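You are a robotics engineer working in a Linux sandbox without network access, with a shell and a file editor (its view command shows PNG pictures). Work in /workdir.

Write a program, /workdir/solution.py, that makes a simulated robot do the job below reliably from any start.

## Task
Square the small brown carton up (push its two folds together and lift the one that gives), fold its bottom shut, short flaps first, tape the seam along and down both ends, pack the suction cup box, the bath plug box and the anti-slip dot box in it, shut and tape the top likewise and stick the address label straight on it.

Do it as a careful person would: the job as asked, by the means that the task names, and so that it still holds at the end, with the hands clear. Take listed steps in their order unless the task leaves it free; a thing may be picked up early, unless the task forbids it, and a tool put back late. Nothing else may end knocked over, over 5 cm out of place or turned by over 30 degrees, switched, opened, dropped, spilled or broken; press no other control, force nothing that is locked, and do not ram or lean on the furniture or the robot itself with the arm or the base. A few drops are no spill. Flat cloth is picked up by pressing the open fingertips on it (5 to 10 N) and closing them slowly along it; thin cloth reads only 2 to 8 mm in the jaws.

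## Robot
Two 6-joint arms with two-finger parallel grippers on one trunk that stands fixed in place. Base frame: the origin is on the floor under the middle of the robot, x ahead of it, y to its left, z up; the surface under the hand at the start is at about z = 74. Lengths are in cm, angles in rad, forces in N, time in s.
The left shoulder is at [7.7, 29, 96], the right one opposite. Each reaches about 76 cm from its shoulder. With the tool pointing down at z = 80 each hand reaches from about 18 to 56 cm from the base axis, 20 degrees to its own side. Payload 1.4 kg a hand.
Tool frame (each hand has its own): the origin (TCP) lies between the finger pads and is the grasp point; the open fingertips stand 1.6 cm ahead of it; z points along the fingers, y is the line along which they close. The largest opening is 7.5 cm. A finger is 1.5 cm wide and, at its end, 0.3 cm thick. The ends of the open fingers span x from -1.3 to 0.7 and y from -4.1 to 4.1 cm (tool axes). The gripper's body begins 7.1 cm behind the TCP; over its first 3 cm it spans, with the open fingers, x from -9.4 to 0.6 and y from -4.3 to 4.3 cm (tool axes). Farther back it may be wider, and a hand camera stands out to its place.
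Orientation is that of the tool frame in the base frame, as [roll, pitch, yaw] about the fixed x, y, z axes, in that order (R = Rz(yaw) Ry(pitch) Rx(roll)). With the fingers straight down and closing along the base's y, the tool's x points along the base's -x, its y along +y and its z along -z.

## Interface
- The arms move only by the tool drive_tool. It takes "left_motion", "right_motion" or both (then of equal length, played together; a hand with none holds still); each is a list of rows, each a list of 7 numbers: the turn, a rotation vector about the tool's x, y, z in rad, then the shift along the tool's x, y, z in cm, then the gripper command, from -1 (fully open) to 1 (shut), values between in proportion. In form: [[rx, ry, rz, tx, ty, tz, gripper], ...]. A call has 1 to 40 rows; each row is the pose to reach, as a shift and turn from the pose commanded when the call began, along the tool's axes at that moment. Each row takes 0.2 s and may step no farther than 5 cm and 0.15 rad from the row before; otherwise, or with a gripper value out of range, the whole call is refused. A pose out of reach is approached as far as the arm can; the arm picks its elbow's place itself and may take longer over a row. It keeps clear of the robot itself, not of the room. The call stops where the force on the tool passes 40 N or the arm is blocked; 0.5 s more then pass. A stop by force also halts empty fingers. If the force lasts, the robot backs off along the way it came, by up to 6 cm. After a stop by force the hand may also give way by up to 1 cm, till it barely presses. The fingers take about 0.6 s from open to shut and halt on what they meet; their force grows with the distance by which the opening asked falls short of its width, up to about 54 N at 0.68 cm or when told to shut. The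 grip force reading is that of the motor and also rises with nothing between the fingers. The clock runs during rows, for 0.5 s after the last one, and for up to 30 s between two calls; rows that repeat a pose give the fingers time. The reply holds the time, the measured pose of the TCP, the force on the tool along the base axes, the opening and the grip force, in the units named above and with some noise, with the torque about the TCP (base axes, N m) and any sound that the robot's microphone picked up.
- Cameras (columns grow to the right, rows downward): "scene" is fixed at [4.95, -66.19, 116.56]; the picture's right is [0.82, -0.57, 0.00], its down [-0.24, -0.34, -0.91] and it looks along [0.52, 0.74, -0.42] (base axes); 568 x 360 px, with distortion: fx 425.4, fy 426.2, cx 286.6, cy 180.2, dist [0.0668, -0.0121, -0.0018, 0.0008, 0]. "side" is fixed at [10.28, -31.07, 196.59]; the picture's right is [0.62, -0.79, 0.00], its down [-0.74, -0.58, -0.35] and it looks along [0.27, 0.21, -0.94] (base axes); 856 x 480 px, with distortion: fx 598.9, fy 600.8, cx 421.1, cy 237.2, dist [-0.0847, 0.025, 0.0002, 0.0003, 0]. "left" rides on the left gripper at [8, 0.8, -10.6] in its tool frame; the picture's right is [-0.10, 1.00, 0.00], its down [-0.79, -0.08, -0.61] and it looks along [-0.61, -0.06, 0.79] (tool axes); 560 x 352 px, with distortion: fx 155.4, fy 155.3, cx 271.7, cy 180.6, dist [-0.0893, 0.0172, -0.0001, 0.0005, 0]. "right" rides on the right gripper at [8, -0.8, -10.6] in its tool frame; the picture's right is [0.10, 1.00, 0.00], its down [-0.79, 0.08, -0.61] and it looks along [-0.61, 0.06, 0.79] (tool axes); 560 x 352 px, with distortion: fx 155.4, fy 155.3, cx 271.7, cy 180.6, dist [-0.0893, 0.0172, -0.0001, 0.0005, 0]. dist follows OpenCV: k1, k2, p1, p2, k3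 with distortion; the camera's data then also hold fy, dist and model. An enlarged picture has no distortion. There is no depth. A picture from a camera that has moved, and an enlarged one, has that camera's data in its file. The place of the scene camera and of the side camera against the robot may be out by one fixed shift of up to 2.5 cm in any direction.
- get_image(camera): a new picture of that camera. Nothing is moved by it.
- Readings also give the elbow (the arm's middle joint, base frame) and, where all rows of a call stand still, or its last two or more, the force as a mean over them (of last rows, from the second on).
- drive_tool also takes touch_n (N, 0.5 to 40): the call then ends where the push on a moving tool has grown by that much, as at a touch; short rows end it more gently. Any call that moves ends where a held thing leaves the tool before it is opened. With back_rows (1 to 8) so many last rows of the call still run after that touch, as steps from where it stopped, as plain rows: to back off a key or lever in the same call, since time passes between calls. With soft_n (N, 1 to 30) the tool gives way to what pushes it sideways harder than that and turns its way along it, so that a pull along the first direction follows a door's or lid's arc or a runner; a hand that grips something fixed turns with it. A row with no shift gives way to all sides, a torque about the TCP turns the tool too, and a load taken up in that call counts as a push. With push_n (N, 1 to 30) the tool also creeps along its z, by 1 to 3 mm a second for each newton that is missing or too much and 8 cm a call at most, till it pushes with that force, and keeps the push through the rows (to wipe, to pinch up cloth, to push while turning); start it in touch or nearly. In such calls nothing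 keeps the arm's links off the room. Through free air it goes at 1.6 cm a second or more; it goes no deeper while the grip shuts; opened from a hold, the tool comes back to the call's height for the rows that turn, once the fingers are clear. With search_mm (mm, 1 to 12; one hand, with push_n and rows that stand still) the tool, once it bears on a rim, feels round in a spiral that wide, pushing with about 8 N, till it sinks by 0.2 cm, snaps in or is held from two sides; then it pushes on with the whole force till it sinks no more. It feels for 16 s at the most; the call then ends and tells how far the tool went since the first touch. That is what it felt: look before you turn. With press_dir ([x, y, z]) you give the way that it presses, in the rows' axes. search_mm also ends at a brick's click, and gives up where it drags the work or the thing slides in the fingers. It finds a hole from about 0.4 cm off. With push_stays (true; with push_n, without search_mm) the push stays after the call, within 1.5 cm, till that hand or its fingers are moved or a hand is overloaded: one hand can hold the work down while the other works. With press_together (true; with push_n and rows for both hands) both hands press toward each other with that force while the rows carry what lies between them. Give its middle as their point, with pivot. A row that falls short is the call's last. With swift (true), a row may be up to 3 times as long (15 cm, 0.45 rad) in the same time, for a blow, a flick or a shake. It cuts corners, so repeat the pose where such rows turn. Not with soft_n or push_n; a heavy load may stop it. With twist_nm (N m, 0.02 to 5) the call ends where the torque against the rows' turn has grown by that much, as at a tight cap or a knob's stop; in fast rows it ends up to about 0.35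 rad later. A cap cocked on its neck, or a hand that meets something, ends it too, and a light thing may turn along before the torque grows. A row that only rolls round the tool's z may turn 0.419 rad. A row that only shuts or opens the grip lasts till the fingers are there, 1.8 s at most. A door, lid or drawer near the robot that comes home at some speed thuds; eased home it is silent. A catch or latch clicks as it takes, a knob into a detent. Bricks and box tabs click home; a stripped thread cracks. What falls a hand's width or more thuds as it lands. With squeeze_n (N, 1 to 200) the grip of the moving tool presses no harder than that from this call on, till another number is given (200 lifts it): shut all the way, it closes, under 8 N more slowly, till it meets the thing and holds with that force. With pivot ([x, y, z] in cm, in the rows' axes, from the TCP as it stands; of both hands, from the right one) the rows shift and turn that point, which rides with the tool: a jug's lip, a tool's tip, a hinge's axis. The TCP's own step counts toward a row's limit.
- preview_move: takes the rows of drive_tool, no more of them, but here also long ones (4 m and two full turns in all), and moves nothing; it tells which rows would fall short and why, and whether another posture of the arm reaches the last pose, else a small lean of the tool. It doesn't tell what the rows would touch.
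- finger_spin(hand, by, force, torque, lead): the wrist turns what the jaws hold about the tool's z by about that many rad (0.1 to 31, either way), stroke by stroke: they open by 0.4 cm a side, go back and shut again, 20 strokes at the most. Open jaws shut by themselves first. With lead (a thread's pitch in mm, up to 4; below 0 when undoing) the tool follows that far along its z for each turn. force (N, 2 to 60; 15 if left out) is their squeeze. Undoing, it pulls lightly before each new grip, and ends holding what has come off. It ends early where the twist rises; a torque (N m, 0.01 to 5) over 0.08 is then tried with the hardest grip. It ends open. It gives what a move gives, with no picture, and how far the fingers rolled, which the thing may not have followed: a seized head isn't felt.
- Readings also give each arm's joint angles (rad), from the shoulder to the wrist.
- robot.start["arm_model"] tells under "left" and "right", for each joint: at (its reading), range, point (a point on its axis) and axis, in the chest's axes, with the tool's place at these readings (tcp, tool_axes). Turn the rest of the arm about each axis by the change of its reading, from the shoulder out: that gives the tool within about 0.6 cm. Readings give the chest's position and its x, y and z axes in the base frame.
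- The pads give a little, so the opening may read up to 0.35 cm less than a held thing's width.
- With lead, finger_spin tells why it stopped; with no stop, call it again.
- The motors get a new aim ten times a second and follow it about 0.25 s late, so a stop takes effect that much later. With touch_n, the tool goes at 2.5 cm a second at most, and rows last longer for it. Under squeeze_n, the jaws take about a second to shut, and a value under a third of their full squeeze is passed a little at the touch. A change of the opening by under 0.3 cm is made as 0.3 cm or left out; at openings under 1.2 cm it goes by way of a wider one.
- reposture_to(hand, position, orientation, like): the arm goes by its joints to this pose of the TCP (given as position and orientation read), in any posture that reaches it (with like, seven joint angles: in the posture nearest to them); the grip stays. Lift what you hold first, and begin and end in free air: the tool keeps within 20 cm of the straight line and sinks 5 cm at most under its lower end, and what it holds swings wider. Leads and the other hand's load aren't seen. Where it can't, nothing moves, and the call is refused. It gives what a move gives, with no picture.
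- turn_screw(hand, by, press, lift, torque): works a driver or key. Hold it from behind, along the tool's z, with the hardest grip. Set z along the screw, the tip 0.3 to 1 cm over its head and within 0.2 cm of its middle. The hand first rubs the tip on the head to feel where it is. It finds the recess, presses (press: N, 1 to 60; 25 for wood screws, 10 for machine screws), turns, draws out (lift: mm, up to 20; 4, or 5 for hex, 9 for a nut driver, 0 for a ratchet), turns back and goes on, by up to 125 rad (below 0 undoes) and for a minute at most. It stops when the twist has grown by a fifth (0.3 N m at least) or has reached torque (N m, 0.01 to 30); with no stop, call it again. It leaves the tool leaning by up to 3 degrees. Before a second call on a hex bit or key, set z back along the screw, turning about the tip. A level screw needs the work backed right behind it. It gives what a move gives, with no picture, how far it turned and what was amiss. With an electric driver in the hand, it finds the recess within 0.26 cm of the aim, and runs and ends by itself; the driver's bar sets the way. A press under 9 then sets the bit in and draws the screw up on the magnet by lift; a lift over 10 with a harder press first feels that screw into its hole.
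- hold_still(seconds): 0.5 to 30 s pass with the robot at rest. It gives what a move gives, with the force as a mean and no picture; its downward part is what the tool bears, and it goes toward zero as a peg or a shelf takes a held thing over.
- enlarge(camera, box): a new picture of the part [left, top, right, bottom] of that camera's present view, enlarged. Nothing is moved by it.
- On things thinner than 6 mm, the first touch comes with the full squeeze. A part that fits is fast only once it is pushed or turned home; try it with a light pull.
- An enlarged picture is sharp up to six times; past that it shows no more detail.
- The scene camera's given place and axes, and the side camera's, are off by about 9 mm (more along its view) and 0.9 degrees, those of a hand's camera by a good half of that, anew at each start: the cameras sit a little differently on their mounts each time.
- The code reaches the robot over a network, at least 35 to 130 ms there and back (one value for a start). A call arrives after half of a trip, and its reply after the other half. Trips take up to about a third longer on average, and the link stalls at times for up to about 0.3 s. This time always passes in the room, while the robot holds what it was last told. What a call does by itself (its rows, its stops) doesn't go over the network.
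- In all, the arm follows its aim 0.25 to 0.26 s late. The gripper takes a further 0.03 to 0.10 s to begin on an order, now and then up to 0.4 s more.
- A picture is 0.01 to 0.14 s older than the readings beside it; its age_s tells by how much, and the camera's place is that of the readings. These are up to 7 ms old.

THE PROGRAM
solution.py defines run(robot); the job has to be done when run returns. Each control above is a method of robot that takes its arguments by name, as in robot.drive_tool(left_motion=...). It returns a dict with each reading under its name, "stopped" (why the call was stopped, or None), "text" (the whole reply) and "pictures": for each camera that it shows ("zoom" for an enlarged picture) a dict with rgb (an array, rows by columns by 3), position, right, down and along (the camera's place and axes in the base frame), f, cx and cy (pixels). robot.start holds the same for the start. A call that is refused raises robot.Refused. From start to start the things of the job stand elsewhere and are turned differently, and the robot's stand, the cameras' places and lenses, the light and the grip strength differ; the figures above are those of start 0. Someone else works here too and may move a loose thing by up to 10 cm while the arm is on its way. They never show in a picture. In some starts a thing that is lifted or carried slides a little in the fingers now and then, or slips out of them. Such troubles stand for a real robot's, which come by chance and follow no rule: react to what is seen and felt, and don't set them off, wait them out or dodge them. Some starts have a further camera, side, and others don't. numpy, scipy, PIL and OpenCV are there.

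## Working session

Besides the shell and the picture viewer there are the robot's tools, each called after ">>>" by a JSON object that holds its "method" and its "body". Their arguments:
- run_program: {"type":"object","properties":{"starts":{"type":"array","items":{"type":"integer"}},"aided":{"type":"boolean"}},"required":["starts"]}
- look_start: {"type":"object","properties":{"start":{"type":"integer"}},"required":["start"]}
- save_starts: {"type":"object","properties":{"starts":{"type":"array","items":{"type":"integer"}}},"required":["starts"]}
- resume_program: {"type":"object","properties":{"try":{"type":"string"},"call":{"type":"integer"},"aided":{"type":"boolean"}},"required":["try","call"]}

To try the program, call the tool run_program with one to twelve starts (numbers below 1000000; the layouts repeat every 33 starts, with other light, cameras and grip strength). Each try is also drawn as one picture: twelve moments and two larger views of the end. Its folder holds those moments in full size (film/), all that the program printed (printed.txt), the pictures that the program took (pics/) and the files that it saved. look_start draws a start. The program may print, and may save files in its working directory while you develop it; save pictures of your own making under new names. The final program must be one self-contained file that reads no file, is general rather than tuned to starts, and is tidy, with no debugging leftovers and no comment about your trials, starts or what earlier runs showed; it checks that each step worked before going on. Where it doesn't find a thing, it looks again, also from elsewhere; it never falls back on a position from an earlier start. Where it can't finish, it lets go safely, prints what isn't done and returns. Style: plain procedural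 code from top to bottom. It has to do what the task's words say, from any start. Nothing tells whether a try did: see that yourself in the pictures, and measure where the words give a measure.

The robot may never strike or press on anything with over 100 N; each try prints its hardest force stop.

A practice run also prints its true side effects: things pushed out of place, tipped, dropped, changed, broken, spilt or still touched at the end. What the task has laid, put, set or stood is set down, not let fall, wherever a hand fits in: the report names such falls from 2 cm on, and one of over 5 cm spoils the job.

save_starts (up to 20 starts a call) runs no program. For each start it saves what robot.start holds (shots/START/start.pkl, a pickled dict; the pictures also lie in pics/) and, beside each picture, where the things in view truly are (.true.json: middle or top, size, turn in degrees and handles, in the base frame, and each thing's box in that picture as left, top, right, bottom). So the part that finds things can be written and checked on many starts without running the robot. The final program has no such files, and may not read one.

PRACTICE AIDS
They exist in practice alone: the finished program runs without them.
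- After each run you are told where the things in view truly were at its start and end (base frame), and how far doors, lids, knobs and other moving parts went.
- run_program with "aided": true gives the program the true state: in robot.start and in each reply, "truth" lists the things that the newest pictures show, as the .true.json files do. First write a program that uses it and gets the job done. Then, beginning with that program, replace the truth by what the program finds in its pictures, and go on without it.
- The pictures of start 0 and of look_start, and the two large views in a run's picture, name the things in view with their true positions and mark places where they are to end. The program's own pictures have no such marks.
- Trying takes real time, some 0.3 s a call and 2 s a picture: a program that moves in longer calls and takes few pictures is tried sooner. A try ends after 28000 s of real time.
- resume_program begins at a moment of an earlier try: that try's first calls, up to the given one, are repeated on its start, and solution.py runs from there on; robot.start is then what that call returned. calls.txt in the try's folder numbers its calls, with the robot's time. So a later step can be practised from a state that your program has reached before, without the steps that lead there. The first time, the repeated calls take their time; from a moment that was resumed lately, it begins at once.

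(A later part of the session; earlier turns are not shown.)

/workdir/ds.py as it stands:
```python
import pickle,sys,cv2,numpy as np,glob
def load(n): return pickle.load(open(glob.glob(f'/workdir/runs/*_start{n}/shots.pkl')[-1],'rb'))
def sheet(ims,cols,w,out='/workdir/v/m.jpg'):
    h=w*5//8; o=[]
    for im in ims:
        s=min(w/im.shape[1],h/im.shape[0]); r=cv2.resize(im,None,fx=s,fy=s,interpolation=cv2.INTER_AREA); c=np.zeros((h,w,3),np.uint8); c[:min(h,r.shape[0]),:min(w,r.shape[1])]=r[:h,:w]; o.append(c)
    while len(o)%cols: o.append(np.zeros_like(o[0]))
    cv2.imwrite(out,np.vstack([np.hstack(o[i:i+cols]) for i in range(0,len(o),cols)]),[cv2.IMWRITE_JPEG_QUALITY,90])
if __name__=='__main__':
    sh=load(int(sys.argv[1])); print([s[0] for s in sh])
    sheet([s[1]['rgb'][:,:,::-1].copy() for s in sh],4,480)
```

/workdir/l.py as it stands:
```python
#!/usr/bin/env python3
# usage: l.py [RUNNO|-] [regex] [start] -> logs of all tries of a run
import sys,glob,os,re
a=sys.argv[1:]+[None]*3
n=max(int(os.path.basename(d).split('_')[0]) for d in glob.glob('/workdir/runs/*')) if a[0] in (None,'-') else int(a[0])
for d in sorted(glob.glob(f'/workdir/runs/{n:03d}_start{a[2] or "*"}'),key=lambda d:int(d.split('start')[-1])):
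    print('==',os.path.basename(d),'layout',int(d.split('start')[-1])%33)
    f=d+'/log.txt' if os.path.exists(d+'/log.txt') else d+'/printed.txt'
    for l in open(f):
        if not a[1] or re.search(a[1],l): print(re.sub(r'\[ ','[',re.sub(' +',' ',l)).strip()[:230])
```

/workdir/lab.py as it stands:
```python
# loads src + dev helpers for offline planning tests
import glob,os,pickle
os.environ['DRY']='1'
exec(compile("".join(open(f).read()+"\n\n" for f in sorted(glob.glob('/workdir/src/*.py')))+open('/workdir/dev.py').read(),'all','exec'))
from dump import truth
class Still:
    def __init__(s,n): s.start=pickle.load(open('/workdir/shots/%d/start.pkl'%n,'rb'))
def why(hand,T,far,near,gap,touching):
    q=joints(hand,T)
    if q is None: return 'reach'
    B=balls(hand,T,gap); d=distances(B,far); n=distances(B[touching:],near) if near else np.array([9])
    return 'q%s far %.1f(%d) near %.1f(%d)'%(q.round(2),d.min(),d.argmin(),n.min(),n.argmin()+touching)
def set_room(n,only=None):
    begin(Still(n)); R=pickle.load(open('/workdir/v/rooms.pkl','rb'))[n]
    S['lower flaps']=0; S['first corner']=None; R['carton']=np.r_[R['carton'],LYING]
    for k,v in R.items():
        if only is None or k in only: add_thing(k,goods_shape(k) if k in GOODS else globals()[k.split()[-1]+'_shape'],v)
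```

```bash
cd /workdir && cat src/35_survey.py
```

```text
# ---------------------------------------------------------------- finding things

TABLE_SIZE = vec(55.2, 123.6)
DRAWINGS = [(22.9, y) for y in (15, 5, -5, -15)] + [(14, y) for y in (15, 5, -5)] + [(5, y) for y in (11.3, 8.7, -8.7, -11.3)]
LOOKOUTS = (((27, 24, 104), (15, 6, -30), 0), ((31, 10, 104), (12, -14, -30), 70), ((39, 20, 104), (10, -8, -30), -70))
CAMERA, GAZE = vec(8, 0, -10.6), unit((-0.25, 0, 1))  # in the tool's frame, where the camera is and where it sees past the fingers
PLACE_SPREAD = (2, 2, 10)
MIRROR = np.diag([1.0, -1.0, 1.0, 1.0])


def top_shape(numbers):
    return [block(on_table(numbers, -0.1), (*TABLE_SIZE, 0.2), "cool grey")]


def table_shape(numbers):
    return [block(on_table(numbers, -10), (300, 300, 20))]


def walls_shape(numbers):
    """The table stands in a corner, and a door's lever stands out from the left wall."""
    return [block(on_table(numbers) @ frame(None, middle), size) for middle, size in
            (((TABLE_SIZE[0] / 2 + 11.5, 0, 0), (20, 300, 200)), ((0, TABLE_SIZE[1] / 2 + 11.5, 0), (300, 20, 200)), ((-43, 66, 28), (22, 18, 6)))]


def leaflet_face(numbers):
    return on_table(numbers) @ frame(turn((0, 1, 0), -61), (-9.65, 0, 0))


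def leaflet_shape(numbers):
    return [block(leaflet_face(numbers) @ frame(None, (15.1, 0, -0.15)), (30.2, 42, 0.3), "white")]


def roll_shape(numbers):
    return ring(on_table(numbers, 2.4), 3.8, 5.4, 4.8, "brown") + [block(on_table(numbers, 2.4), (10, 10, 4.8))]


def paper_shape(numbers):
    return [block(on_table(numbers, 1.2), (30, 14, 2.4), "card")]


def over_table(places):
    """How far places lie within the table's edges."""
    return (TABLE_SIZE / 2 - np.abs(at(inv(on_table(numbers_of("table"))), places)[..., :2])).min(axis=-1)


def carton_outline(numbers):
    """One block round the carton, up to its lowest upper flap."""
    corners = np.array([at(T, CORNERS * half) for T, half, _ in carton_shape(numbers)])
    low, high = corners.min(axis=(0, 1)), corners.max(axis=(0, 1))
    if abs(numbers[TILT] - STANDING) < 1:
        high[2] = max(corners[2::3, :, 2].max(axis=1).min(), corners[0, :, 2].max())
    return [block(frame(None, (low + high) / 2), high - low, "card")]


def best_fit(views, name, shape, guesses, spread=PLACE_SPREAD):
    """Fit a thing from each of some guesses, which come with a worth each, and keep the best."""
    tried, most = [], max(worth for worth, _ in guesses)
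    for worth, numbers in guesses:
        if worth >= most - 0.35 * abs(most):
            add_thing(name, shape, numbers)
            fit(views, {name: spread}, (14, 9, 6, 4, 3))
            tried.append(dict(S["things"][name], worth=worth))
    S["things"][name] = max(tried, key=lambda thing: thing["worth"] / 2 + quality(thing))
    return S["things"][name]


def quality(thing):
    return thing["share"] * thing["count"] / (thing["count"] + 20)


def well_seen(name):
    thing = S["things"][name]
    return thing["share"] > (0.55 if name == "carton" else 0.4) and (thing["count"] > 25 or quality(thing) > 0.33) and thing["doubt"][:2].max() < 0.3


def recognise(views):
    """Find all the things on the table, and with them how the cameras and the arms truly stand."""
    zero, flat = np.zeros(3), vec(0, 0, 0, 2, 0, 0, 0, 0, LYING)
    S.update({"things": {}, "lower flaps": 0, "first corner": None})
    flat[:3] = search(views, carton_outline(flat), (42, 0), 40, range(-90, 90, 6))[0][1]
    add_thing("carton", carton_shape, flat)
    fit(views, {"carton": (3, 3, 6, 0, 0, 0, 0, 0, 0)}, (36, 26, 18, 12, 8, 5, 4), True)
    drawings = [block(leaflet_face(zero) @ frame(None, (x, y, 0)), (5.5, 6.5, 0.1), "brown") for x, y in DRAWINGS]
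    best_fit(views, "leaflet", leaflet_shape, search(views, drawings, flat, 50, range(-75, 76, 3))[:1], (1, 1, 2))
    L, yaw = on_table(numbers_of("leaflet")), numbers_of("leaflet")[2]
    best_fit(views, "table", top_shape, search(views, top_shape(zero), at(L, (-17.6, 3, 0)), 2, yaw + np.arange(-4, 5))[:1], (1, 1, 3))
    table = numbers_of("table")
    add_thing("table", table_shape, table)
    add_thing("walls", walls_shape, table)
    wanted = [("paper", paper_shape, range(0, 180, 6)), ("gun", gun_shape, range(0, 360, 6)), ("feeder", feeder_shape, range(-70, 71, 10))]
    wanted += [(name, goods_shape(name), range(0, 180, 15)) for name in GOODS] + [(name, roll_shape, [0]) for name in ("roll", "other roll")]
    for name, shape, yaws in wanted:
        best_fit(views, name, shape, search(views, shape(zero), table, 62, table[2] + np.array(yaws), room("table")))
    spreads = {name: np.r_[PLACE_SPREAD, 0 * thing["numbers"][3:]] for name, thing in S["things"].items() if thing.get("share", 0) > 0.25}
    fit(views, spreads, (20, 14, 9, 6, 4, 3, 3), True)
    for hand in HANDS:
        set_skew(hand, skew_for(hand, *np.split(S["cameras"][hand]["numbers"][6:], [6])))


def snapshot(robot, camera):
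    """A camera's view since the last move."""
    if camera not in S["views"]:
        S["views"][camera] = make_view(camera, note(robot.get_image(camera=camera))["pictures"][camera])
    return S["views"][camera]


def views_of(robot, point):
    """The views of the fixed cameras and of those on the hands that face a point."""
    return [snapshot(robot, camera) for camera in S["cameras"] if camera not in HANDS or unit(at(inv(S["pose"][camera]), point) - CAMERA) @ GAZE > 0.4]


def middle_of(name):
    """The middle of a thing and how far it reaches from there."""
    corners = np.vstack([at(T, CORNERS * half) for T, half, _ in coloured(name)])
    middle = (corners.min(axis=0) + corners.max(axis=0)) / 2
    return middle, np.linalg.norm(corners - middle, axis=1).max()


def peer(robot, hands, middle, size, liking, left_out=None):
    """Take the hand that suits best to where its camera sees round a point, along a direction that a function likes; gives that view."""
    blocks, options = room(), []
    for hand, R, distance in product(hands, leanings(60), (17 + size, 22 + 1.4 * size, 30 + 1.4 * size)):
        T = frame(R, middle - R @ (CAMERA + GAZE * distance))
        if slack(hand, T) > 0.1:
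            options.append((liking(R @ GAZE) - 0.08 * np.abs(reached(hand, T) - reached(hand, S["pose"][hand])).sum() - distance / 50, hand, T))
    for _, hand, T in sorted(options, key=lambda option: -option[0]):
        clear = spare_room(balls(hand, T, 7.5), blocks, standing(other(hand))).min() > 4
        if clear and first_hit(at(T, CAMERA), middle[None], room(left_out))[1][0] > np.linalg.norm(middle - at(T, CAMERA)):
            travel(robot, hand, T)
            return [snapshot(robot, hand)]
    return []


def new_view(robot, hands, name, views):
    """Add to the views one of a thing from a new side."""
    middle, size = middle_of(name)
    known = [unit(middle - view["T"][:3, 3]) for view in views if np.linalg.norm(middle - view["T"][:3, 3]) < 32 + 1.5 * size]
    views += peer(robot, hands, middle, size, lambda gaze: min([np.linalg.norm(gaze - way) for way in known] + [0.8]), name)


def survey(robot):
    """Look the table over from above, then its things from nearer by."""
    views = [make_view(camera, picture) for camera, picture in robot.start["pictures"].items()]
    for point, way, roll in LOOKOUTS:
        left = tool(point, way, (-1, 0, -1)) @ frame(turn(UP, roll))
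        right = shifted(MIRROR @ left @ MIRROR, (0, -12, 0))
        drive(robot, {hand: joint_path(hand, S["aim"][hand], T) for hand, T in zip(HANDS, (left, right))})
        views += [snapshot(robot, camera) for camera in (HANDS if roll else S["cameras"])]
    for hand in HANDS:
        seat_camera(hand, views)
    recognise(views)
    for hand, name in (("right", "gun"), ("left", "feeder"), ("left", "carton"), ("left", "bath plug box"), ("right", "carton"), ("right", "gun")):
        new_view(robot, [hand], name, views)
    recognise(views)
    keep_look(robot, "survey", views)  #DEV


def locate(views, name, believed, reach):
    """Find a thing in the views within reach of where it is believed to be."""
    shape, plain = S["things"][name]["shape"], np.r_[0, 0, 0, believed[3:]]
    if name == "carton":
        loose = (14 if abs(believed[TILT] - STANDING) < 1 else 4) * np.r_[1, 1, believed[SHORT_FLAPS] < 80]
        pattern, yaws, spread = carton_outline(plain), range(-40, 41, 8), (*PLACE_SPREAD, 1 if S["lower flaps"] else 6, *loose, 0)
    else:
        pattern, yaws, spread = shape(plain), range(-90, 90, 15) if name in GOODS else range(-60, 61, 6), PLACE_SPREAD
    guesses = [(worth, np.r_[place, believed[3:]]) for worth, place in search(views, pattern, believed, reach, believed[2] + np.array(yaws))[:4]]
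    return best_fit(views, name, shape, guesses + [(guesses[0][0], believed)], spread)


def carton_guesses():
    """Other ways in which the carton may have come to be."""
    if abs(numbers_of("carton")[TILT] - STANDING) < 1:
        flaps = [*product((0, 55), repeat=2), (90, 90)] if numbers_of("carton")[SHORT_FLAPS].min() > 80 else []
        return [carton_but(LONG_FLAPS, angles) for angles in flaps] + [carton_but(TILT, LYING)]
    return [carton_but(THETA, theta) for theta in (2, 25, 50, 75) if not S["lower flaps"]] + [carton_but(TILT, tilt) for tilt in (STANDING, LYING, UPSIDE_DOWN)[:2 + (S["lower flaps"] > 0)]]


def look(robot, name, others=(), free=HANDS):
    """See where a thing is now, if need be from elsewhere with the free hands; it may also be as other sets of numbers say."""
    before = S["things"][name]
    views = views_of(robot, middle_of(name)[0])
    for reach in (13, 14, 20, 30, 45):
        found = [locate(views, name, numbers, reach) for numbers in (before["numbers"], *others)]
        S["things"][name] = max(found, key=lambda thing: quality(thing) + 0.03 * (thing is found[0]))
        keep_look(robot, name, views, before, found)  #DEV
        if well_seen(name):
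            return
        S["things"][name] = before
        if not free:
            return
        others = carton_guesses() if name == "carton" and reach > 13 else others
        new_view(robot, [hand for hand in free if hand not in S["load"]], name, views)
    raise Failed("the %s is not to be seen" % name)


def glance(robot):
    """Take note if someone has moved any of the small things."""
    for name in [name for name in ("gun", "feeder", *GOODS) if name in S["things"]]:
        before = S["things"][name]
        look(robot, name, free=())
        if np.hypot(*(numbers_of(name) - before["numbers"])[:2]) < 2 or S["things"][name]["share"] < 0.6:
            S["things"][name] = before


def stayed(robot, name):
    """Whether a thing is still where the hands are about to take it."""
    aims, before = dict(S["aim"]), numbers_of(name)
    look(robot, name)
    if np.linalg.norm((numbers_of(name) - before)[PLACE] * vec(1, 1, middle_of(name)[1] / 60)) > 1.5:
        return False
    if any(S["aim"][hand] is not aims[hand] for hand in HANDS):
        travel_both(robot, aims, S["grip"])
    return True


def confirm(robot, name):
    if not stayed(robot, name):
        raise Failed("the %s was moved" % name)


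def shows(robot, kind, points):
    """For each camera that can see some points, the share of them that has a colour."""
    seen = []
    for view in views_of(robot, points.mean(axis=0)):
        colours, shown = colours_at(view, project(view, points))
        shown &= first_hit(view["T"][:3, 3], points, packed([part for name in S["things"] for part in coloured(name)]))[1] > np.linalg.norm(points - view["T"][:3, 3], axis=1) - 1
        if shown.sum() > len(points) / 3:
            seen.append(likeness(colours[shown], kind).mean())
    log("  shows", kind, np.round(seen, 2))  #DEV
    return seen
```

```bash
cd /workdir && cat src/20_clear.py | sed -n 1,110p; cat lk.py
```

```text
# ---------------------------------------------------------------- keeping clear
# A hand and its arm are a set of balls (x, y, z, radius); the things of the room are blocks (pose, half sizes).

FINGER_BALLS = np.repeat([  # y is counted outward from the pad
    (-0.4, 0.1, 1.35, 0.25), (0.35, 0.1, 1.35, 0.25), (0.2, 0.3, -1.0, 0.4), (-2.0, 0.25, -0.5, 0.4),
    (-3.7, 0.45, -2.6, 0.5), (-0.1, 0.7, -3.3, 0.7), (-5.5, 0.7, -4.0, 0.7), (-8.5, 0.9, -5.3, 0.9),
    (-0.5, 1.1, -5.4, 1.1), (-3.5, 1.1, -5.2, 1.1)], 2, axis=0)
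FINGER_SIDES = np.tile((1, -1), len(FINGER_BALLS) // 2)
BODY_BALLS = np.array([(x, y, -8.5, 2.0) for x in (-1.3, -4.4, -7.5) for y in (-2.4, 0, 2.4)]
                      + [(-4.4, 0, z, 3.1) for z in (-11.5, -14, -16.5, -19)]
                      + [(0.5, 0, -11.7, 1.0), (3, 0, -11.7, 1.0), (5.5, 0, -11.7, 1.0), (8.4, 0, -11.4, 2.3)])
LINK_BALLS = np.array([(0, 0, 0.5, 0.5, 0, 3.6), (0, 0, 0.4, 0.2, 0.4, 3.0)]  # shares of the arm's five points, and radius
                      + [(0, 0, 0, 0.6, 0.4, 3.1), (0, 0, 0, 0.3, 0.7, 3.1), (0, 0, -0.2, 0.33, 0.87, 1.6)]
                      + [(0, 1 - t, t, 0, 0, 4.0 if t else 6.0) for t in np.linspace(0, 1, 7)] + [(0.2, 0.8, 0, 0, 0, 5.8), (0.4, 0.6, 0, 0, 0, 4.4)])
TIPS, FINGERS = 8, len(FINGER_BALLS)  # so many of a hand's first balls are its fingertips and its fingers
ROBOT_BLOCKS = [block(frame(None, middle), size) for middle, size in (  # the slab, its column, the mast and its head, the shoulders
    ((0, 0, 82.9), (32.8, 87, 6.6)), ((0, 0, 60), (22, 22, 40)), ((-8, 0, 120), (10, 10, 70)), ((-4, 0, 160), (24, 26, 40)),
    ((6, 30, 93.5), (13, 11, 16)), ((6, -30, 93.5), (13, 11, 16)))]


def packed(blocks):
    return np.array([b[0][:3, :3] for b in blocks]), np.array([b[0][:3, 3] for b in blocks]), np.array([b[1] for b in blocks])


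def room(*left_out, more=()):
    """All that a hand must keep clear of, but for the named things; blocks without a colour stand in for a thing of many parts."""
    things = [parts_of(name) for name in S["things"] if name not in left_out]
    return packed([*ROBOT_BLOCKS, *more] + [part for parts in things for part in [part for part in parts if not part[2]] or parts])


def fixtures(*left_out):
    """The room without the things that can be moved out of the way."""
    return room("carton", *GOODS, *left_out)


def cubes(B):
    """Blocks round those balls that are near the table."""
    return [block(frame(None, ball[:3]), [2 * ball[3]] * 3) for ball in B if ball[2] - ball[3] < TABLE + 5]


def balls_at(hand, q, gap, load=None):
    T, points = arm_chain(hand, q)
    own = np.vstack([FINGER_BALLS, BODY_BALLS] + ([] if load is None else [load]))
    own[:FINGERS, 1] = (own[:FINGERS, 1] + gap / 2) * FINGER_SIDES
    own[:, :3] = at(T, own[:, :3])
    return np.vstack([own, np.column_stack([LINK_BALLS[:, :5] @ np.array(points), LINK_BALLS[:, 5]])])


def balls(hand, T, gap=0.0, load=None):
    """Balls of a hand, its load and its arm in the base frame."""
    return balls_at(hand, reached(hand, T), gap, load)


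def distances(B, blocks):
    """Distance of each ball from the nearest of the packed blocks."""
    R, p, half = blocks
    d = np.abs(R.transpose(0, 2, 1) @ (B[:, :3].T - p[:, :, None])) - half[:, :, None]
    return (np.sqrt((np.maximum(d, 0) ** 2).sum(axis=1)) + np.minimum(d.max(axis=1), 0)).min(axis=0) - B[:, 3]


def between(A, B):
    """Least distance between two sets of balls."""
    return float((np.linalg.norm(A[:, None, :3] - B[None, :, :3], axis=2) - A[:, None, 3] - B[None, :, 3]).min())


def margin(hand, T, far, near=None, gap=0.0, touching=TIPS, load=None):
    """Room to spare at a pose in cm, where 0.1 rad to a joint's limit counts as 1 cm. The first balls may touch `near`."""
    spare = 10 * slack(hand, T)
    if spare < 0:
        return spare - 2
    if T[0, 3] < 28:  # the robot keeps a hand off its body as if the fingers were open
        spare = min(spare, distances(balls(hand, T, 7.5), packed(ROBOT_BLOCKS)).min() - 0.3)
    B = balls(hand, T, gap, load)
    spare = min(spare, distances(B, far).min())
    return spare if near is None else min(spare, distances(B[touching:], near).min())


def leanings(most, rolls=range(0, 360, 30)):
    """Orientations of a tool that points down, leaning by up to `most` degrees."""
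    found = []
    for lean in range(0, most + 1, 15):
        for way in range(0, 360, 30 if lean else 360):
            tilt = turn((cos(way), sin(way), 0), lean)
            found += [tilt @ tool((0, 0, 0), -UP, (cos(roll), sin(roll), 0))[:3, :3] for roll in rolls]
    return found


def tip_at(point, R, local=TIP):
    return frame(R, point - R @ local)


def other(hand):
    return HANDS[1 - HANDS.index(hand)]


def standing(hand):
    """Balls of a hand where it is now."""
    return balls(hand, S["pose"][hand], S["gap"][hand], S["load"].get(hand))


def spare_room(B, blocks, partner):
    """Distance of each ball from the blocks and from the other arm's balls."""
    apart_from = (np.linalg.norm(B[:, None, :3] - partner[None, :, :3], axis=2) - partner[:, 3]).min(axis=1) - B[:, 3] - 1
    return np.minimum(distances(B, blocks), apart_from)


def free_way(hand, a, b, ends, gap, blocks, wanted):
    """Whether the straight way between two sets of joint angles keeps clear; less is asked near the tight `ends`."""
    load, partner = S["load"].get(hand), standing(other(hand))
    marks = [(B, spare_room(B, blocks, partner)) for B in (balls_at(hand, q, gap, load) for q in ends)]
# python lk.py RUN/START NNN_name [..] : redraw saved looks -> v/lk.jpg ; also importable helpers (exec)
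exec(open('/workdir/see.py').read())
import sys
def rundir(s):
    r,n=s.split('/'); return '/workdir/runs/%03d_start%s'%(int(r),n)
def load_look(s,tag):
    name,st,before,vs,truth=pickle.load(open(glob.glob('%s/look_%s*.pkl'%(rundir(s),tag))[0] if not s.startswith('/') else s,'rb'))
    restore_state(st); keep={k:dict(S[k]) for k in ("read","pose","gap","load","skew")}; V=[]
    for cam,pic,state_ in vs:
        S.update(state_); V.append(make_view(cam,dict(pic,rgb=cv2.imdecode(pic['rgb'],1))))
    S.update(keep)
    return name,before,V,truth
def tiles(ims,cols):
    ims=list(ims)+[0*ims[0]]*(-len(ims)%cols)
    return np.vstack([np.hstack(ims[i:i+cols]) for i in range(0,len(ims),cols)])
if __name__=='__main__' and sys.argv[0].endswith('lk.py'):
    ims=[]
    for a in sys.argv[1:]:
        s,tag=a.split(':'); name,before,V,truth=load_look(s,tag)
        print(a,name,[v['camera'] for v in V])
        m,r=middle_of(name)
        ims+=[crop(v,draw(v,[name]),m,r*1.5+2) for v in V[:4]]
    cv2.imwrite('/workdir/v/lk.jpg',tiles(ims,4))
```

```bash
cd /workdir && cat src/80_job.py; cat src/65_pack.py
```

```text
# ---------------------------------------------------------------- the job
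# Each kind of work on the standing carton has a function that tells how much room there is to spare for it.

BEST_PLACE = vec(42, -8, 46)  # x, y and turn of a standing carton that both arms reach most easily


def short_flap_room(C, theta):
    return plan_short_flaps(C, theta)[0] + 0.3


def closing_room(C, theta):
    spare = taping_room(C, theta)
    return spare if spare < 0 else min(spare, plan_long_flaps(C, theta)[0] + 0.3)


def packing_room(C, _):
    return plan_stowing(C)[0]


PACKING_NEEDS = [packing_room, short_flap_room, closing_room]


def work_places(needs):
    """The best few places for the standing carton, with a liking each that grows with the count of coming needs met."""
    theta, others, found = np.clip(carton()[1], 86, 110), fixtures("table"), []
    places = [vec(*place) for place in product(range(32, 57, 2), range(-22, 29, 2), range(4, 71, 6))]
    places.sort(key=lambda place: np.linalg.norm((place - BEST_PLACE) / vec(1, 1.5, 3)))
    for count in range(len(needs), 0, -1):
        fitting = []
        for place in places:
            if len(fitting) < 10 and over_table(place) > 8.5 and all(np.abs((place - known) / vec(1, 1, 3)).sum() > 3 for known, liking in fitting if liking > 2 * count - 1.4):
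                C = resting(place, STANDING, theta)
                spare = min(1.0, (over_table(place) - 8) / 3, (carton_clearance(C, theta, others) - 1) / 2)
                for need in needs[:count][::-1]:
                    spare = min(spare, need(C, theta)) if spare > 0.1 else 0
                fitting += [(place, 2 * (count - 1 + spare))] * int(spare > 0.1)
        found += fitting
    log("! places", len(found), *["%s %.1f" % f for f in sorted(found, key=lambda pair: -pair[1])[:2]])  #DEV
    return sorted(found, key=lambda pair: -pair[1])


def make_workable(robot, needs):
    """Stand the carton where the first of its coming needs is met, and if possible the others."""
    look(robot, "carton")
    for least in (0, -0.2, -0.3, -0.3):
        C, theta = carton()
        if C[2, 2] > 0.5 and over_table(C[:3, 3]) > 6 and needs[0](C, theta) > least:
            return
        places = work_places(needs)
        if not places:
            raise Failed("there is no place for the carton")
        (slide_carton if C[2, 2] > 0.5 and numbers_of("carton")[LONG_FLAPS].max() > 33 else carry_by_flap)(robot, places)
    raise Failed("the carton does not stand within reach")


def shut_short_flaps(robot):
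    make_workable(robot, [short_flap_room, closing_room])
    fold_short_flaps(robot)


def shut_long_flaps(robot):
    make_workable(robot, [closing_room])
    fold_long_flaps(robot)


def tape(robot):
    if "right" not in S["held"]:
        make_workable(robot, [taping_room])
        fetch_gun(robot)
    tape_seam(robot)


def lay_down(robot):
    """Lay the carton on its side once its bottom is taped."""
    if not S["lower flaps"]:
        S["lower flaps"], numbers_of("carton")[THETA:] = 90, (180 - carton()[1], 0, 0, 0, 0, UPSIDE_DOWN)
    look(robot, "carton")
    if carton()[0][2, 2] < -0.5:
        topple_carton(robot, work_places(PACKING_NEEDS))
    if carton()[0][2, 2] < -0.5:
        raise Failed("the carton fell back")


def clear_hands(robot):
    for hand in HANDS:
        free_hand(robot, hand)


def steps():
    """The job's steps: what each does, its function and that function's arguments."""
    def shutting(end):
        return [("fold the short %s flaps" % end, shut_short_flaps), ("fold the long %s flaps" % end, shut_long_flaps), ("tape the %s" % end, tape)]

    return [("find the things", survey), ("square the carton up", square_up), *shutting("bottom"), ("turn the carton over", lay_down),
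            *[("pack the %s" % name, pack_box, name) for name in PACKING], *shutting("top"),
            ("put the tape gun back", return_gun), ("take the label", take_label), ("stick the label on", stick_label), ("take the hands clear", clear_hands)]


def free_hand(robot, hand):
    if hand in S["held"] and lost(hand):
        release(robot, hand, 7.5)
    withdraw(robot, hand)
    if hand in S["held"]:
        set_down(robot, hand, S["held"][hand]["numbers"])
    park(robot, hand, standing(other(hand)))


def recover(robot):
    """Get the hands empty and clear after a step went wrong, and see how that left the carton."""
    for action in (lambda: free_hand(robot, "right"), lambda: free_hand(robot, "left"), lambda: look(robot, "carton", carton_guesses())):
        try:
            action()
        except Exception as trouble:
            print("Could not get clear: %s." % trouble)
            log("!! recover", told(trouble))  #DEV


def carry_out(robot, todo):
    """Do the steps in turn, each with a few tries; gives those that are left."""
    for done, (title, step, *arguments) in enumerate(todo):
        begin_step(robot, title)  #DEV
        for _ in range(6):
            try:
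                glance(robot)
                step(robot, *arguments)
                break
            except Exception as trouble:
                print("Could not %s: %s." % (title, trouble))
                log("!! FAILED", title, told(trouble))  #DEV
                recover(robot)
        else:
            return todo[done:]
    return []
# ---------------------------------------------------------------- packing
# The short flaps swing deep into the carton's ends, so the highest box is pushed to the middle of the near wall, the others go along the far one.

PACKING = {  # how far across and along the carton a box is laid, its turn, the hand's tilt toward the arm, and the grip's place and lean along the box
    "bath plug box": (4.2, 7.0, 0, 20, -3.0, 19), "suction cup box": (-1.6, 0.1, 15, 5, 0.3, 4), "anti-slip dot box": (3.9, -4.4, 0, 18, 4.5, 7)}


def packing_grip(name, sign):
    return box_grip(name, sign, *PACKING[name][4:], 0)


def far_side(C, hand):
    """The sign of the carton's x that leads away from an arm."""
    return np.sign(C[:3, 0] @ (C[:3, 3] - ARM_BASE[hand]))


def stowing(C, hand, name, way):
    """A box's foot on its way in: over the carton, inside it, over its place and there."""
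    (across, along, yaw, tilt), out = PACKING[name][:4], far_side(C, hand)
    raised = GOODS[name][1][1] / 2 * sin(abs(tilt))
    steps = ((0, 0.7 * along, 19, 0), (0, 0.75 * along, 7, 0), (across, along, 4.8 - 3 * raised, tilt), (across, along, raised + 0.2, tilt))
    return [C @ frame(turn((0, -out, 0), tilt) @ turn(UP, way * (90 + out * yaw)), (out * x, way * y, z + 1.5 * CARD - HIGH / 2)) for x, y, z, tilt in steps]


def plan_stowing(C):
    """The room to spare for the hand that reaches best into the carton, that hand, and the end that its camera is to face."""
    far, near, options = fixtures(), packed(carton_blocks(C, 90)), [(-9.0, None, 0)]
    for hand, way in [(hand, way) for hand, way in product(HANDS, (1, -1)) if S["first corner"] in (None, (far_side(C, hand), way))]:
        poses = [F @ packing_grip(name, 1) for name in PACKING for F in stowing(C, hand, name, way)]
        spare = min(margin(hand, T, far) for T in poses)
        options.append((min([spare] + [margin(hand, T, far, near, 5.0, FINGERS) + 1 for T in poses if spare > 0]), hand, way))
    return max(options)


def packing_hold(hand, name, place, far):
    """The room to spare for taking a box from a place into the carton, and the way round that gives it."""
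    return max((grip_room(hand, name, place, packing_grip(name, sign), far), sign) for sign in (1, -1))


def fetch_box(robot, hand, name):
    """Take a box in the grip for packing, if need be after passing it nearer; gives the way round that it is held."""
    def liking(place):
        spare, out = packing_hold(hand, name, place, far)[0], place[:2] - ARM_BASE[hand][:2]
        if spare > 1:
            return 15 + spare
        return np.hypot(*(place - numbers_of(name))[:2]) > 4 and 7 - abs(np.hypot(*out) - 35) / 8 - abs(wrap(place[2] - yaw_of(out), 180)) / 45

    for _ in range(4):
        far = around(name)
        spare, sign = packing_hold(hand, name, numbers_of(name), far)
        if spare > 0.5:
            take(robot, hand, name, packing_grip(name, sign))
            return sign
        pass_box(robot, name, liking)
    raise Failed("the %s does not lie right for the hand" % name)


def in_carton(name):
    return (np.abs(at(inv(carton()[0]), on_table(numbers_of(name))[:3, 3])[:2]) < (WIDE / 2, LONG / 2)).all()


def lower_box(robot, hand, poses):
    """Take a held box down to the carton's floor; gives the way back."""
    for allowance in (0.6, 0.9, 1.2):
        look(robot, "carton", free=[other(hand)])
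        see_grip(robot, hand)
        *way_in, place = poses()
        move(robot, hand, *way_in, cm=1.5)
        settle(robot, hand, way_in[-1], 0.3)
        sag = S["aim"][hand][:3, 3] - way_in[-1][:3, 3]
        move(robot, hand, shifted(place, sag), bearing(hand, shifted(place, sag), -UP * 3), cm=1.0)
        log("  lowered", (S["pose"][hand] - place)[:3, 3]); boxes_state(robot)  #DEV
        if S["pose"][hand][2, 3] < place[2, 3] + allowance:
            move(robot, hand, shifted(place, sag))
            return [shifted(place, sag + UP * 5)] + way_in[1::-1]
        move(robot, hand, *way_in[::-1], cm=1.5)
    raise Failed("the box does not reach the carton's floor")


def nudge_box(robot, hand, name, way):
    """Push the box that was just let go against the near wall with the shut fingers."""
    C, side, (_, wide, high) = carton()[0], far_side(carton()[0], hand), GOODS[name][1]
    R, out = turn(UP, -way * side * PACKING[name][2]) @ (stowing(C, hand, name, way)[-1] @ packing_grip(name, 1))[:3, :3], C[:3, 0] * side

    def tips(across, height):
        return tip_at(C[:3, 3] + out * across + C[:3, 1] * 0.5 * way + UP * (high + height + 1.5 * CARD - HIGH / 2), R)

    behind = (at(S["pose"][hand], TIP) - C[:3, 3]) @ out + wide / 2 + 1.5
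    move(robot, hand, tips(0, 2), cm=1)
    settle(robot, hand, tips(behind, 1.5), 0.3)
    move(robot, hand, shifted(S["aim"][hand], -UP * 3.3), tips(wide + 0.4 - WIDE / 2, -1.8), cm=0.8)
    boxes_state(robot)  #DEV
    move(robot, hand, tips(0, -1), tips(0, 3), cm=1.5)


def pack_box(robot, name):
    look(robot, name, free=() if in_carton(name) else HANDS)
    if not in_carton(name):
        make_workable(robot, PACKING_NEEDS)
        _, hand, way = plan_stowing(carton()[0])
        sign = fetch_box(robot, hand, name)

        def poses():
            return [F @ frame(turn(UP, 90 - 90 * sign)) @ grip_of(hand) for F in stowing(carton()[0], hand, name, way)]

        make_way(robot, hand, *poses())
        travel(robot, hand, poses()[0])
        way_out = lower_box(robot, hand, poses)
        release(robot, hand, GOODS[name][1][1] + 0.8)
        S["first corner"] = far_side(carton()[0], hand), way
        move(robot, hand, way_out[0], cm=1)
        set_grip(robot, hand, SHUT, 6, squeeze_n=8)
        if S["gap"][hand] > 1:
            set_grip(robot, hand, OPEN)
        elif PACKING[name][0] < 0:
            nudge_box(robot, hand, name, way)
        move(robot, hand, *way_out[1:], cm=2, squeeze_n=200)
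        look(robot, name, free=())
        if not in_carton(name):
            raise Failed("the %s is not in the carton" % name)
    del S["things"][name]
    snap(robot, "in", cams=HANDS); boxes_state(robot)  #DEV
```

```bash
cd /workdir && ls runs/075_start293/ | head -40; ./l.py 075 . 293 | grep -v "head pan" | cut -c1-220 | head -60
```

```text
calls.txt
ck_s0.pkl
ck_s1.pkl
film
film.png
log.txt
look_022_surv.pkl
look_023_gun.pkl
look_024_anti.pkl
look_024_bath.pkl
look_024_cart.pkl
look_024_feed.pkl
look_024_suct.pkl
look_026_cart.pkl
look_028_cart.pkl
look_030_cart.pkl
look_032_cart.pkl
look_041_anti.pkl
look_041_bath.pkl
look_041_cart.pkl
look_041_feed.pkl
look_041_gun.pkl
look_041_suct.pkl
look_045_bath.pkl
look_047_bath.pkl
look_061_bath.pkl
look_063_bath.pkl
look_065_suct.pkl
look_070_suct.pkl
look_081_suct.pkl
look_086_cart.pkl
look_088_cart.pkl
look_090_cart.pkl
look_092_cart.pkl
look_094_cart.pkl
look_103_anti.pkl
look_103_bath.pkl
look_103_cart.pkl
look_103_feed.pkl
look_103_gun.pkl
== 075_start293 layout 29
! NO SIDE
! ==== 0 find the things t0 ck s0 call 0
#22 see carton [25.3 -19.5] [-67. 2. -0. 0. -0. 0. -90.] err [-0.2 0. ] [0 0 0 0 0 0] s62 n1112 d0.26
#22 see gun [11.4 -54.6] [-37.] err [-0.1 0.2] [-1] s68 n395 d0.32
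#22 see feeder [61.4 -12.3] [-48.] err [-0.2 -0.1] [1] s67 n1007 d0.28
#22 see suction [42.1 5.2] [12.] err [-0. -0.1] [0] s86 n312 d0.26
#22 see bath pl [51.3 0.2] [46.] err [-0.1 -0.2] [-1] s80 n275 d0.26
#22 see anti-sl [53.4 16.3] [93.] err [-0. -0.2] [0] s82 n295 d0.27
! ==== 1 square the carton up t46 ck s1 call 22
#24 see bath pl [51.5 0.3] [46.] err [0.1 -0.1] [-1] s64 n28 d0.32
#24 see anti-sl [53.5 16.5] [93.] err [0.1 0. ] [0] s79 n24 d0.41
#24 see carton [25. -19.5] [-67. 3. -0. -0. -0. 0. -90.] err [-0.4 0. ] [0 1 0 0 0 0] s32 n184 d0.20
#26 see carton [25. -19.5] [-67. 3. -0. 1. -0. 0. -90.] err [-0.4 -0.1] [0 1 0 1 0 0] s39 n267 d0.18
#28 see carton [25. -19.6] [-67. 3. -0. 1. -0. 0. -90.] err [-0.5 -0.1] [0 1 0 1 0 0] s47 n409 d0.15 [44, 44, 44, 34, 26, 17, 44]
#30 see carton [25. -19.6] [-67. 3. -0. 2. -1. 3. -90.] err [-0.4 -0.1] [0 1 0 2 -1 3] s50 n452 d0.14 [47, 47, 48, 34, 28, 18, 47]
#32 see carton [25. -19.6] [-67. 3. 0. 1. -0. 2. -90.] err [-0.4 -0.1] [0 1 0 1 0 2] s51 n575 d0.13 [49, 49, 49, 28, 26, 17, 49]
!! FAILED square the carton up the carton is not to be seen
#41 see carton [25.2 -19.5] [-67. 2. -1. -0. 0. 1. -90.] err [-0.2 -0. ] [0 0 -1 0 0 1] s70 n300 d0.16 [65, 65, 52, 51, 39, 16, 65]
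#41 see gun [11.3 -54.7] [-37.] s32 n25 d0.46
! places 10 [40. -6. 52.] 2.0 [40. -4. 46.] 2.0
! squaring place [25. -20. -67.] [34. -17. -37.] 0.77
! drag [0. 13. -0.2 -0.4 -0.9] [8. -8. -0.4 -0.2 -0.9]
! shift bath plug box right ease 3.7 bonus -0.8 [51. 0. 47.] [59. 5. 30.]
#45 see bath pl [51. 0.6] [47.] err [-0.4 0.2] [0] s34 n44 d0.34
#47 see bath pl [50.9 1.1] [58.] err [-0.5 0.7] [11] s52 n54 d0.27
#53 t197 gripped R p[50.8 1. 76.1] e[-0. -0.1 0. ] a0.4 F[0 -1 0] g5.6
#61 see bath pl [58.7 5. ] [26.] err [0.1 0.6] [1] s50 n32 d0.34
#63 see bath pl [58.3 4.9] [29.] err [-0.3 0.5] [4] s44 n41 d0.25
! shift suction cup box left ease 4.2 bonus 0.0 [42. 5. 11.] [44. 14. 300.]
#73 t224 gripped L p[41.8 5.1 77.2] e[-0.1 0. -0.2] a0.3 F[-1 1 0] g5.1
#86 see carton [25.3 -19.4] [-67. 3. 1. -0. 1. 1. -90.] err [-0.2 0.1] [0 1 1 0 1 0] s50 n222 d0.16
#88 see carton [25.3 -19.4] [-67. 3. 1. 0. 1. 1. -90.] err [-0.2 0. ] [0 1 1 0 1 0] s47 n289 d0.15
#90 see carton [25.3 -19.5] [-67. 3. 0. 2. 1. 3. -90.] err [-0.1 0. ] [0 1 0 2 1 3] s51 n389 d0.13 [48, 48, 36, 36, 29, 11, 48]
#92 see carton [25.3 -19.5] [-67. 3. -0. 2. 0. 3. -90.] err [-0.1 0. ] [0 1 0 2 0 3] s48 n511 d0.13 [46, 46, 45, 29, 25, 14, 46]
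#94 see carton [25.3 -19.5] [-67. 3. -1. 1. -0. 2. -90.] err [-0.1 -0. ] [0 1 -1 1 0 0] s49 n581 d0.13 [47, 48, 46, 28, 27, 19, 47]
!! FAILED square the carton up the carton is not to be seen
#103 see carton [25.2 -19.5] [-67. 2. -1. -0. -0. 1. -90.] err [-0.3 0. ] [0 0 -1 0 0 1] s69 n307 d0.16 [65, 65, 64, 53, 39, 23, 65]
#103 see gun [11.3 -54.7] [-37.] s30 n27 d0.40
#103 see bath pl [58.4 4.1] [21.] err [-0.2 -0.3] [-4] s70 n61 d0.24
! places 10 [40. -6. 52.] 2.0 [40. -4. 46.] 2.0
! squaring place [25. -19. -67.] [34. -16. -37.] 0.76
! drag [0. 13. -0.2 -0.4 -0.9] [8. -8. -0.4 -0.2 -0.9]
#108 see carton [25.3 -19.4] [-67. 3. 1. 1. 1. 1. -90.] err [-0.1 0.1] [0 1 1 1 1 0] s50 n220 d0.16
#110 see carton [25.3 -19.4] [-67. 3. 1. 1. 1. 1. -90.] err [-0.1 0.1] [0 1 1 1 1 0] s47 n288 d0.15
#112 see carton [25.3 -19.4] [-67. 3. 0. 2. 1. 3. -90.] err [-0.1 0.1] [0 1 0 2 1 3] s51 n385 d0.13 [48, 48, 35, 36, 30, 12, 48]
#114 see carton [25.3 -19.5] [-67. 3. -0. 1. 0. 3. -90.] err [-0.1 0. ] [0 1 0 1 0 3] s48 n512 d0.13 [46, 46, 44, 28, 27, 9, 46]
#116 see carton [25.3 -19.5] [-67. 3. -0. 2. 0. 3. -90.] err [-0.1 0. ] [0 1 0 2 0 0] s49 n578 d0.13 [47, 47, 46, 27, 28, 17, 47]
!! FAILED square the carton up the carton is not to be seen
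#125 see carton [25.2 -19.5] [-67. 2. -1. 0. -1. 1. -90.] err [-0.3 0. ] [0 0 -1 0 -1 1] s69 n307 d0.16 [65, 65, 52, 52, 38, 17, 65]
#125 see gun [11.3 -54.6] [-37.] s30 n27 d0.40
#125 see bath pl [57.4 4.6] [107.] err [-1.2 0.2] [82] s68 n65 d0.26
! places 10 [40. -6. 52.] 2.0 [40. -4. 46.] 2.0
! squaring place [25. -19. -67.] [34. -16. -37.] 0.75
! drag [0. 13. -0.2 -0.4 -0.9] [8. -8. -0.4 -0.2 -0.9]
#130 see carton [25.3 -19.4] [-67. 3. 1. 0. 1. 1. -90.] err [-0.1 0.1] [0 1 1 0 1 0] s50 n221 d0.15
#132 see carton [25.3 -19.4] [-67. 3. 1. 1. 1. 1. -90.] err [-0.1 0.1] [0 1 1 1 1 0] s48 n293 d0.15
#134 see carton [25.4 -19.4] [-67. 3. 0. 2. 1. 3. -90.] err [-0.1 0.1] [0 1 0 2 1 3] s51 n392 d0.13 [48, 48, 36, 36, 30, 11, 49]
#136 see carton [25.3 -19.5] [-67. 3. -0. 2. 0. 3. -90.] err [-0.1 0. ] [0 1 0 2 0 3] s49 n515 d0.13 [46, 46, 44, 25, 27, 7, 46]
#138 see carton [25.3 -19.5] [-67. 3. -0. 2. 0. 3. -90.] err [-0.1 0. ] [0 1 0 2 0 0] s50 n581 d0.12 [48, 48, 46, 28, 27, 18, 48]
```

```bash
cd /workdir && cat see.py; sed -n 1,200p dev.py | cut -c1-200 | head -150
```

```text
# offline helpers on the survey datasets
exec(open('/workdir/lab.py').read())
from ds import load, sheet
def views_of(n, count=99):
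    begin(Still(0)); V=[]; T={}
    for cam,pic,tr_,read,gap in load(n)[:count]:
        S['read']=dict(read); S['pose']=dict(read); S['aim']=dict(read); S['gap']=dict(gap)
        V.append(make_view(cam,pic))
    for h in HANDS: seat_camera(h,V[:8])
    for s in load(n):
        for t in s[2]: T[t['name'].replace('small brown carton ','')]=t
    return V,T
def draw(view,names=None,reach=4,scale=2):
    im=cv2.resize(np.clip(view['rgb'][:,:,::-1]*190,0,255).astype(np.uint8),None,fx=scale,fy=scale,interpolation=cv2.INTER_CUBIC)
    im[cv2.resize(view['hidden'],None,fx=scale,fy=scale,interpolation=0)>0,0]=90
    parts={k:coloured(k) for k in S['things']}
    for k in names or parts:
        if not any(p[2] for p in parts[k]): continue
        sm=edge_points(parts[k]); P=placed(parts[k],*sm[:2])
        use,nr,found,worth,outline=find_edges(view,parts[k],sm,[p for j in parts if j!=k for p in parts[j]],reach)
        for p,w,o in zip(project(view,P[use]),worth,outline):
            cv2.circle(im,tuple(int(v) for v in ((p+.5)*scale-.5)*4),6,((0,255,0) if w>.15 else (0,0,255)) if o else (255,255,0),-1,cv2.LINE_AA,2)
    return im
def crop(view,im,P,r,scale=2):
    u=project(view,np.array([P],float))[0]*scale; k=view['focus'][0]*r/np.linalg.norm(np.array(P)-view['T'][:3,3])*scale
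    M=np.array([[k/240,0,u[0]-k],[0,k/240,u[1]-k*5/8]]); return cv2.warpAffine(im,M,(480,300),flags=cv2.WARP_INVERSE_MAP|cv2.INTER_LINEAR)
class Tr: 
    def __init__(s,T): s.truth=T
SETS=(33,34,36,40,42,44,45,47,49,59)

# ======== DEV HARNESS ========
import pickle, os, time, sys, traceback
np.set_printoptions(precision=2, suppress=True, linewidth=200)
_LOG = []
DRY = os.environ.get('DRY')
_REC = []
def log(*a):
    _LOG.append(" ".join(("%.2f" % x) if isinstance(x, float) else str(x) for x in a))
class Dev:
    def __init__(self, robot, n=0):
        self.r = robot; self.n = n; self.start = robot.start; self.Refused = robot.Refused
        self.truth = {t["name"].replace("small brown carton ", ""): t for t in robot.start.get("truth", [])}
        self.t = robot.start.get("time", 0)
    def __getattr__(self, name):
        f = getattr(self.r, name)
        def call(**kw):
            self.n += 1
            r = f(**kw)
            if "truth" in r:
                self.truth = {t["name"].replace("small brown carton ", ""): t for t in r["truth"]}
            self.t = r.get("time", self.t)
            _REC.append((self.n, name, {k: v for k, v in kw.items() if "motion" not in k}, {k: v for k, v in r.items() if k != "pictures"}, {h: S["aim"][h].copy() for h in S.get("aim", {})}))
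            extra = [l for l in r["text"].split("\n") if l.split(":")[0] not in ("time", "chest position", "chest axes") and not l.startswith(("left_", "right_")) and "joints allow" not in l and "stop
            if name not in ("enlarge", "get_image", "preview_move") and extra:
                log("   #%d" % self.n, name, " | ".join(extra)[:260])
            return r
        return call
def state(robot, tag="", hands=HANDS):
    out = "#%d t%.0f %s" % (robot.n, robot.t, tag)
    for h in hands:
        P, A = S["pose"][h], S["aim"][h]
        out += " %s p%s e%s a%.1f F%s g%.1f" % (h[0].upper(), P[:3, 3].round(1), (P[:3, 3] - A[:3, 3]).round(1), math.degrees(apart(P, A)[1]), S["force"][h].round(0).astype(int), S["gap"][h])
    log(out)
def angles(robot):
    T = robot.truth
    g = lambda k: "%4.0f" % T[k]["now"] if k in T else "   ?"
    ins = T.get("inside", {})
    log("     wall", g("left wall"), g("right wall"), "| bot LRFB", *[g(s + " bottom flap") for s in ("left", "right", "front", "back")], "| top", *[g(s + " top flap") for s in ("left", "right", "fron
def dev_project(cam, P):
    d = np.atleast_2d(P) - cam["position"]
    z = d @ cam["along"]
    return np.c_[cam["f"] * (d @ cam["right"]) / z + cam["cx"], cam["f"] * (d @ cam["down"]) / z + cam["cy"]], z
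def snap(robot, tag, centre=None, size=22, cams=("scene",)):
    for c in cams:
        if c in HANDS:
            pic = robot.get_image(camera=c)["pictures"][c]
        else:
            cam = S["dev_cams"].get(c)
            if cam is None: continue
            uv, z = dev_project(cam, centre if centre is not None else S["dev_centre"])
            r = cam["f"] * size / z[0]
            H, W = cam["shape"][:2]
            box = [max(0, uv[0, 0] - r), max(0, uv[0, 1] - r * .62), min(W, uv[0, 0] + r), min(H, uv[0, 1] + r * .62)]
            try:
                pic = robot.enlarge(camera=c, box=[int(b) for b in box])["pictures"]["zoom"]
            except robot.Refused as e:
                log("snap refused", e); continue
        cv2.imwrite("s%03d_%s_%s.jpg" % (robot.n, tag, c), pic["rgb"][:, :, ::-1], [cv2.IMWRITE_JPEG_QUALITY, 92])
def checkpoint(robot, tag):
    keep = plain_state()
    pickle.dump((robot.n, keep), open("ck_%s.pkl" % tag, "wb"))
    _LOG[-1] += " ck %s call %d" % (tag, robot.n)
def run(robot):
    t0 = time.time()
    if RESUME:
        n, old = pickle.loads(RESUME)
        restore_state(old)
        robot = Dev(robot, n)
        if not robot.truth:
            robot.preview_move(left_motion=[[0, 0, 0, 0, 0, 0, S["grip"]["left"]]])
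    else:
        begin(robot)
        S["dev_cams"] = {c: dict({k: v for k, v in p.items() if k != "rgb"}, shape=p["rgb"].shape) for c, p in robot.start["pictures"].items()}
        robot = Dev(robot)
    try:
        experiment(robot)
    except Exception:
        log(traceback.format_exc()[-900:])
    log("real time %.0f s, calls %d, sim %.0f s" % (time.time() - t0, robot.n, robot.t))
    open("log.txt", "w").write("\n".join(_LOG) + "\n")
    pickle.dump(_REC, open("rec.pkl", "wb"))
def true_flat(robot):
    ins = robot.truth["inside"]
    R = turn(UP, ins["yaw"] + 90)
    p = vec(*ins["top"][:2], 74) + R[:, 0] * 4.5
    return frame(R, p)
def hzoom(robot, tag, hand, centre, size):
    pic = robot.get_image(camera=hand)["pictures"][hand]
    cam = {k: np.array(v) for k, v in pic.items() if k != "rgb"}
    uv, z = dev_project(cam, centre)
    r = cam["f"] * size / z[0]
    H, W = pic["rgb"].shape[:2]
    box = [max(0, uv[0, 0] - r), max(0, uv[0, 1] - r * .62), min(W, uv[0, 0] + r), min(H, uv[0, 1] + r * .62)]
    pic = robot.enlarge(camera=hand, box=[int(b) for b in box])["pictures"]["zoom"]
    cv2.imwrite("s%03d_%s_%s.jpg" % (robot.n, tag, hand), pic["rgb"][:, :, ::-1], [cv2.IMWRITE_JPEG_QUALITY, 92])
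def tr(robot, *names):
    for k, t in robot.truth.items():
        if any(n in k for n in names): log("     ", *[b for a, b in t.items() if a not in ("box", "size")], *(("in carton", at(inv(C), t["centre"]).round(1)) if k in GOODS and (C := true_carton(robot)
def true_carton(robot):
    """true carton in the frame of the first half (z to the true bottom, x to the true back), or of the second"""
    T = robot.truth
    th = T["left wall"]["now"] if "left wall" in T else T["right wall"]["now"] if "right wall" in T else 180 - T["back wall"]["now"] if "back wall" in T else S.get("dev_theta", 90)
    S["dev_theta"] = th
    a, b, flaps = [], [], {}
    for s, name in enumerate(("back", "front", "left", "right")):
        if name + " wall" in T: a.append(wall(s, th)[0]); b.append(T[name + " wall"]["centre"])
        for e, end in ((1, "bottom"), (-1, "top")):
            t = T.get("%s %s flap" % (name, end))
            if t:
                flaps[s, e] = t["now"]; h, _, d, _, _ = flap(s, th, t["now"], e)
                a += [h, h + d * 3.8]; b += [t["pivot"], t["centre"]]
    a, b = np.array(a), np.array(b)
    if len(a) < 4: log("true_carton: too few parts"); return None, th, flaps
    R = Rotation.align_vectors(b - b.mean(0), a - a.mean(0))[0].as_matrix()
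    C = frame(R, b.mean(0) - R @ a.mean(0))
    if S.get("lower flaps"):
        return C @ frame(turn((0, 1, 0), 180)), 180 - th, {((1, 0, 2, 3)[s], -e): v for (s, e), v in flaps.items()}
    return C, th, flaps
def carton_state(robot, tag=""):
    if not robot.truth: return None, 90, {}
    C, th, fl = true_carton(robot)
    g = lambda e: " ".join("%3.0f" % fl[s, e] if (s, e) in fl else "  ?" for s in SIDES)
    low = max([abs(v - S.get("lower flaps", 0)) for (s, e), v in fl.items() if e < 0] + [0])
    log("  %s wall %.0f | %s |%s" % (tag, th, g(1), " LOW " + g(-1) if low > 6 else ""), *(() if C is None else (C[:3, 3].round(1), "yaw %.0f tip %.0f" % (yaw_of(C[:3, 1]) - 90, math.degrees(math.acos
    return C, th, fl
def jmove(robot, hand, *poses, **kw):
    path, A = [], S["aim"][hand]
    for T in poses:
        if slack(hand, T) < 0: log("SLACK", hand, slack(hand, T), joints(hand, T))
        path += joint_path(hand, A, T); A = T
    return drive(robot, {hand: path}, **kw)
def both(robot, L, R, cm=2.5, rad=0.11, **kw):
    pl, pr = [S["aim"]["left"]], [S["aim"]["right"]]
    for A, B in zip(L, R):
        n = max(len(line(pl[-1], A, cm, rad)), len(line(pr[-1], B, cm, rad)))
        pl += line(pl[-1], A, cm, rad, n); pr += line(pr[-1], B, cm, rad, n)
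    return drive(robot, {"left": pl[1:], "right": pr[1:]}, **kw)
class Fixed:
    def __init__(self, *blocks): self.blocks = list(blocks)
    def __call__(self, numbers): return self.blocks
def room0():
    S["things"] = {}; S.pop("room", None)
    for name, numbers in (("suction cup box", (30.2, 14.2, -61)), ("bath plug box", (47.3, 17.1, 116)), ("anti-slip dot box", (32.8, 26.1, 164))):
        add_thing(name, goods_shape(name), numbers)
    for name, b in {"table": block(frame(None, (50, 0, 64)), (200, 200, 20)), "feeder": block(frame(turn(UP, -78), (64.1, 15, 77.7)), (12, 11.8, 7.5)), "wall": block(frame(None, (30, 59, 100)), (200, 
        "leaflet": block(frame(turn(UP, 3) @ turn((0, 1, 0), 27), (66.5, -14, 87)), (1, 42, 30))}.items():
        add_thing(name, Fixed(b), ())
    S.setdefault("load", {})
def true_numbers(robot, tag=""):
```

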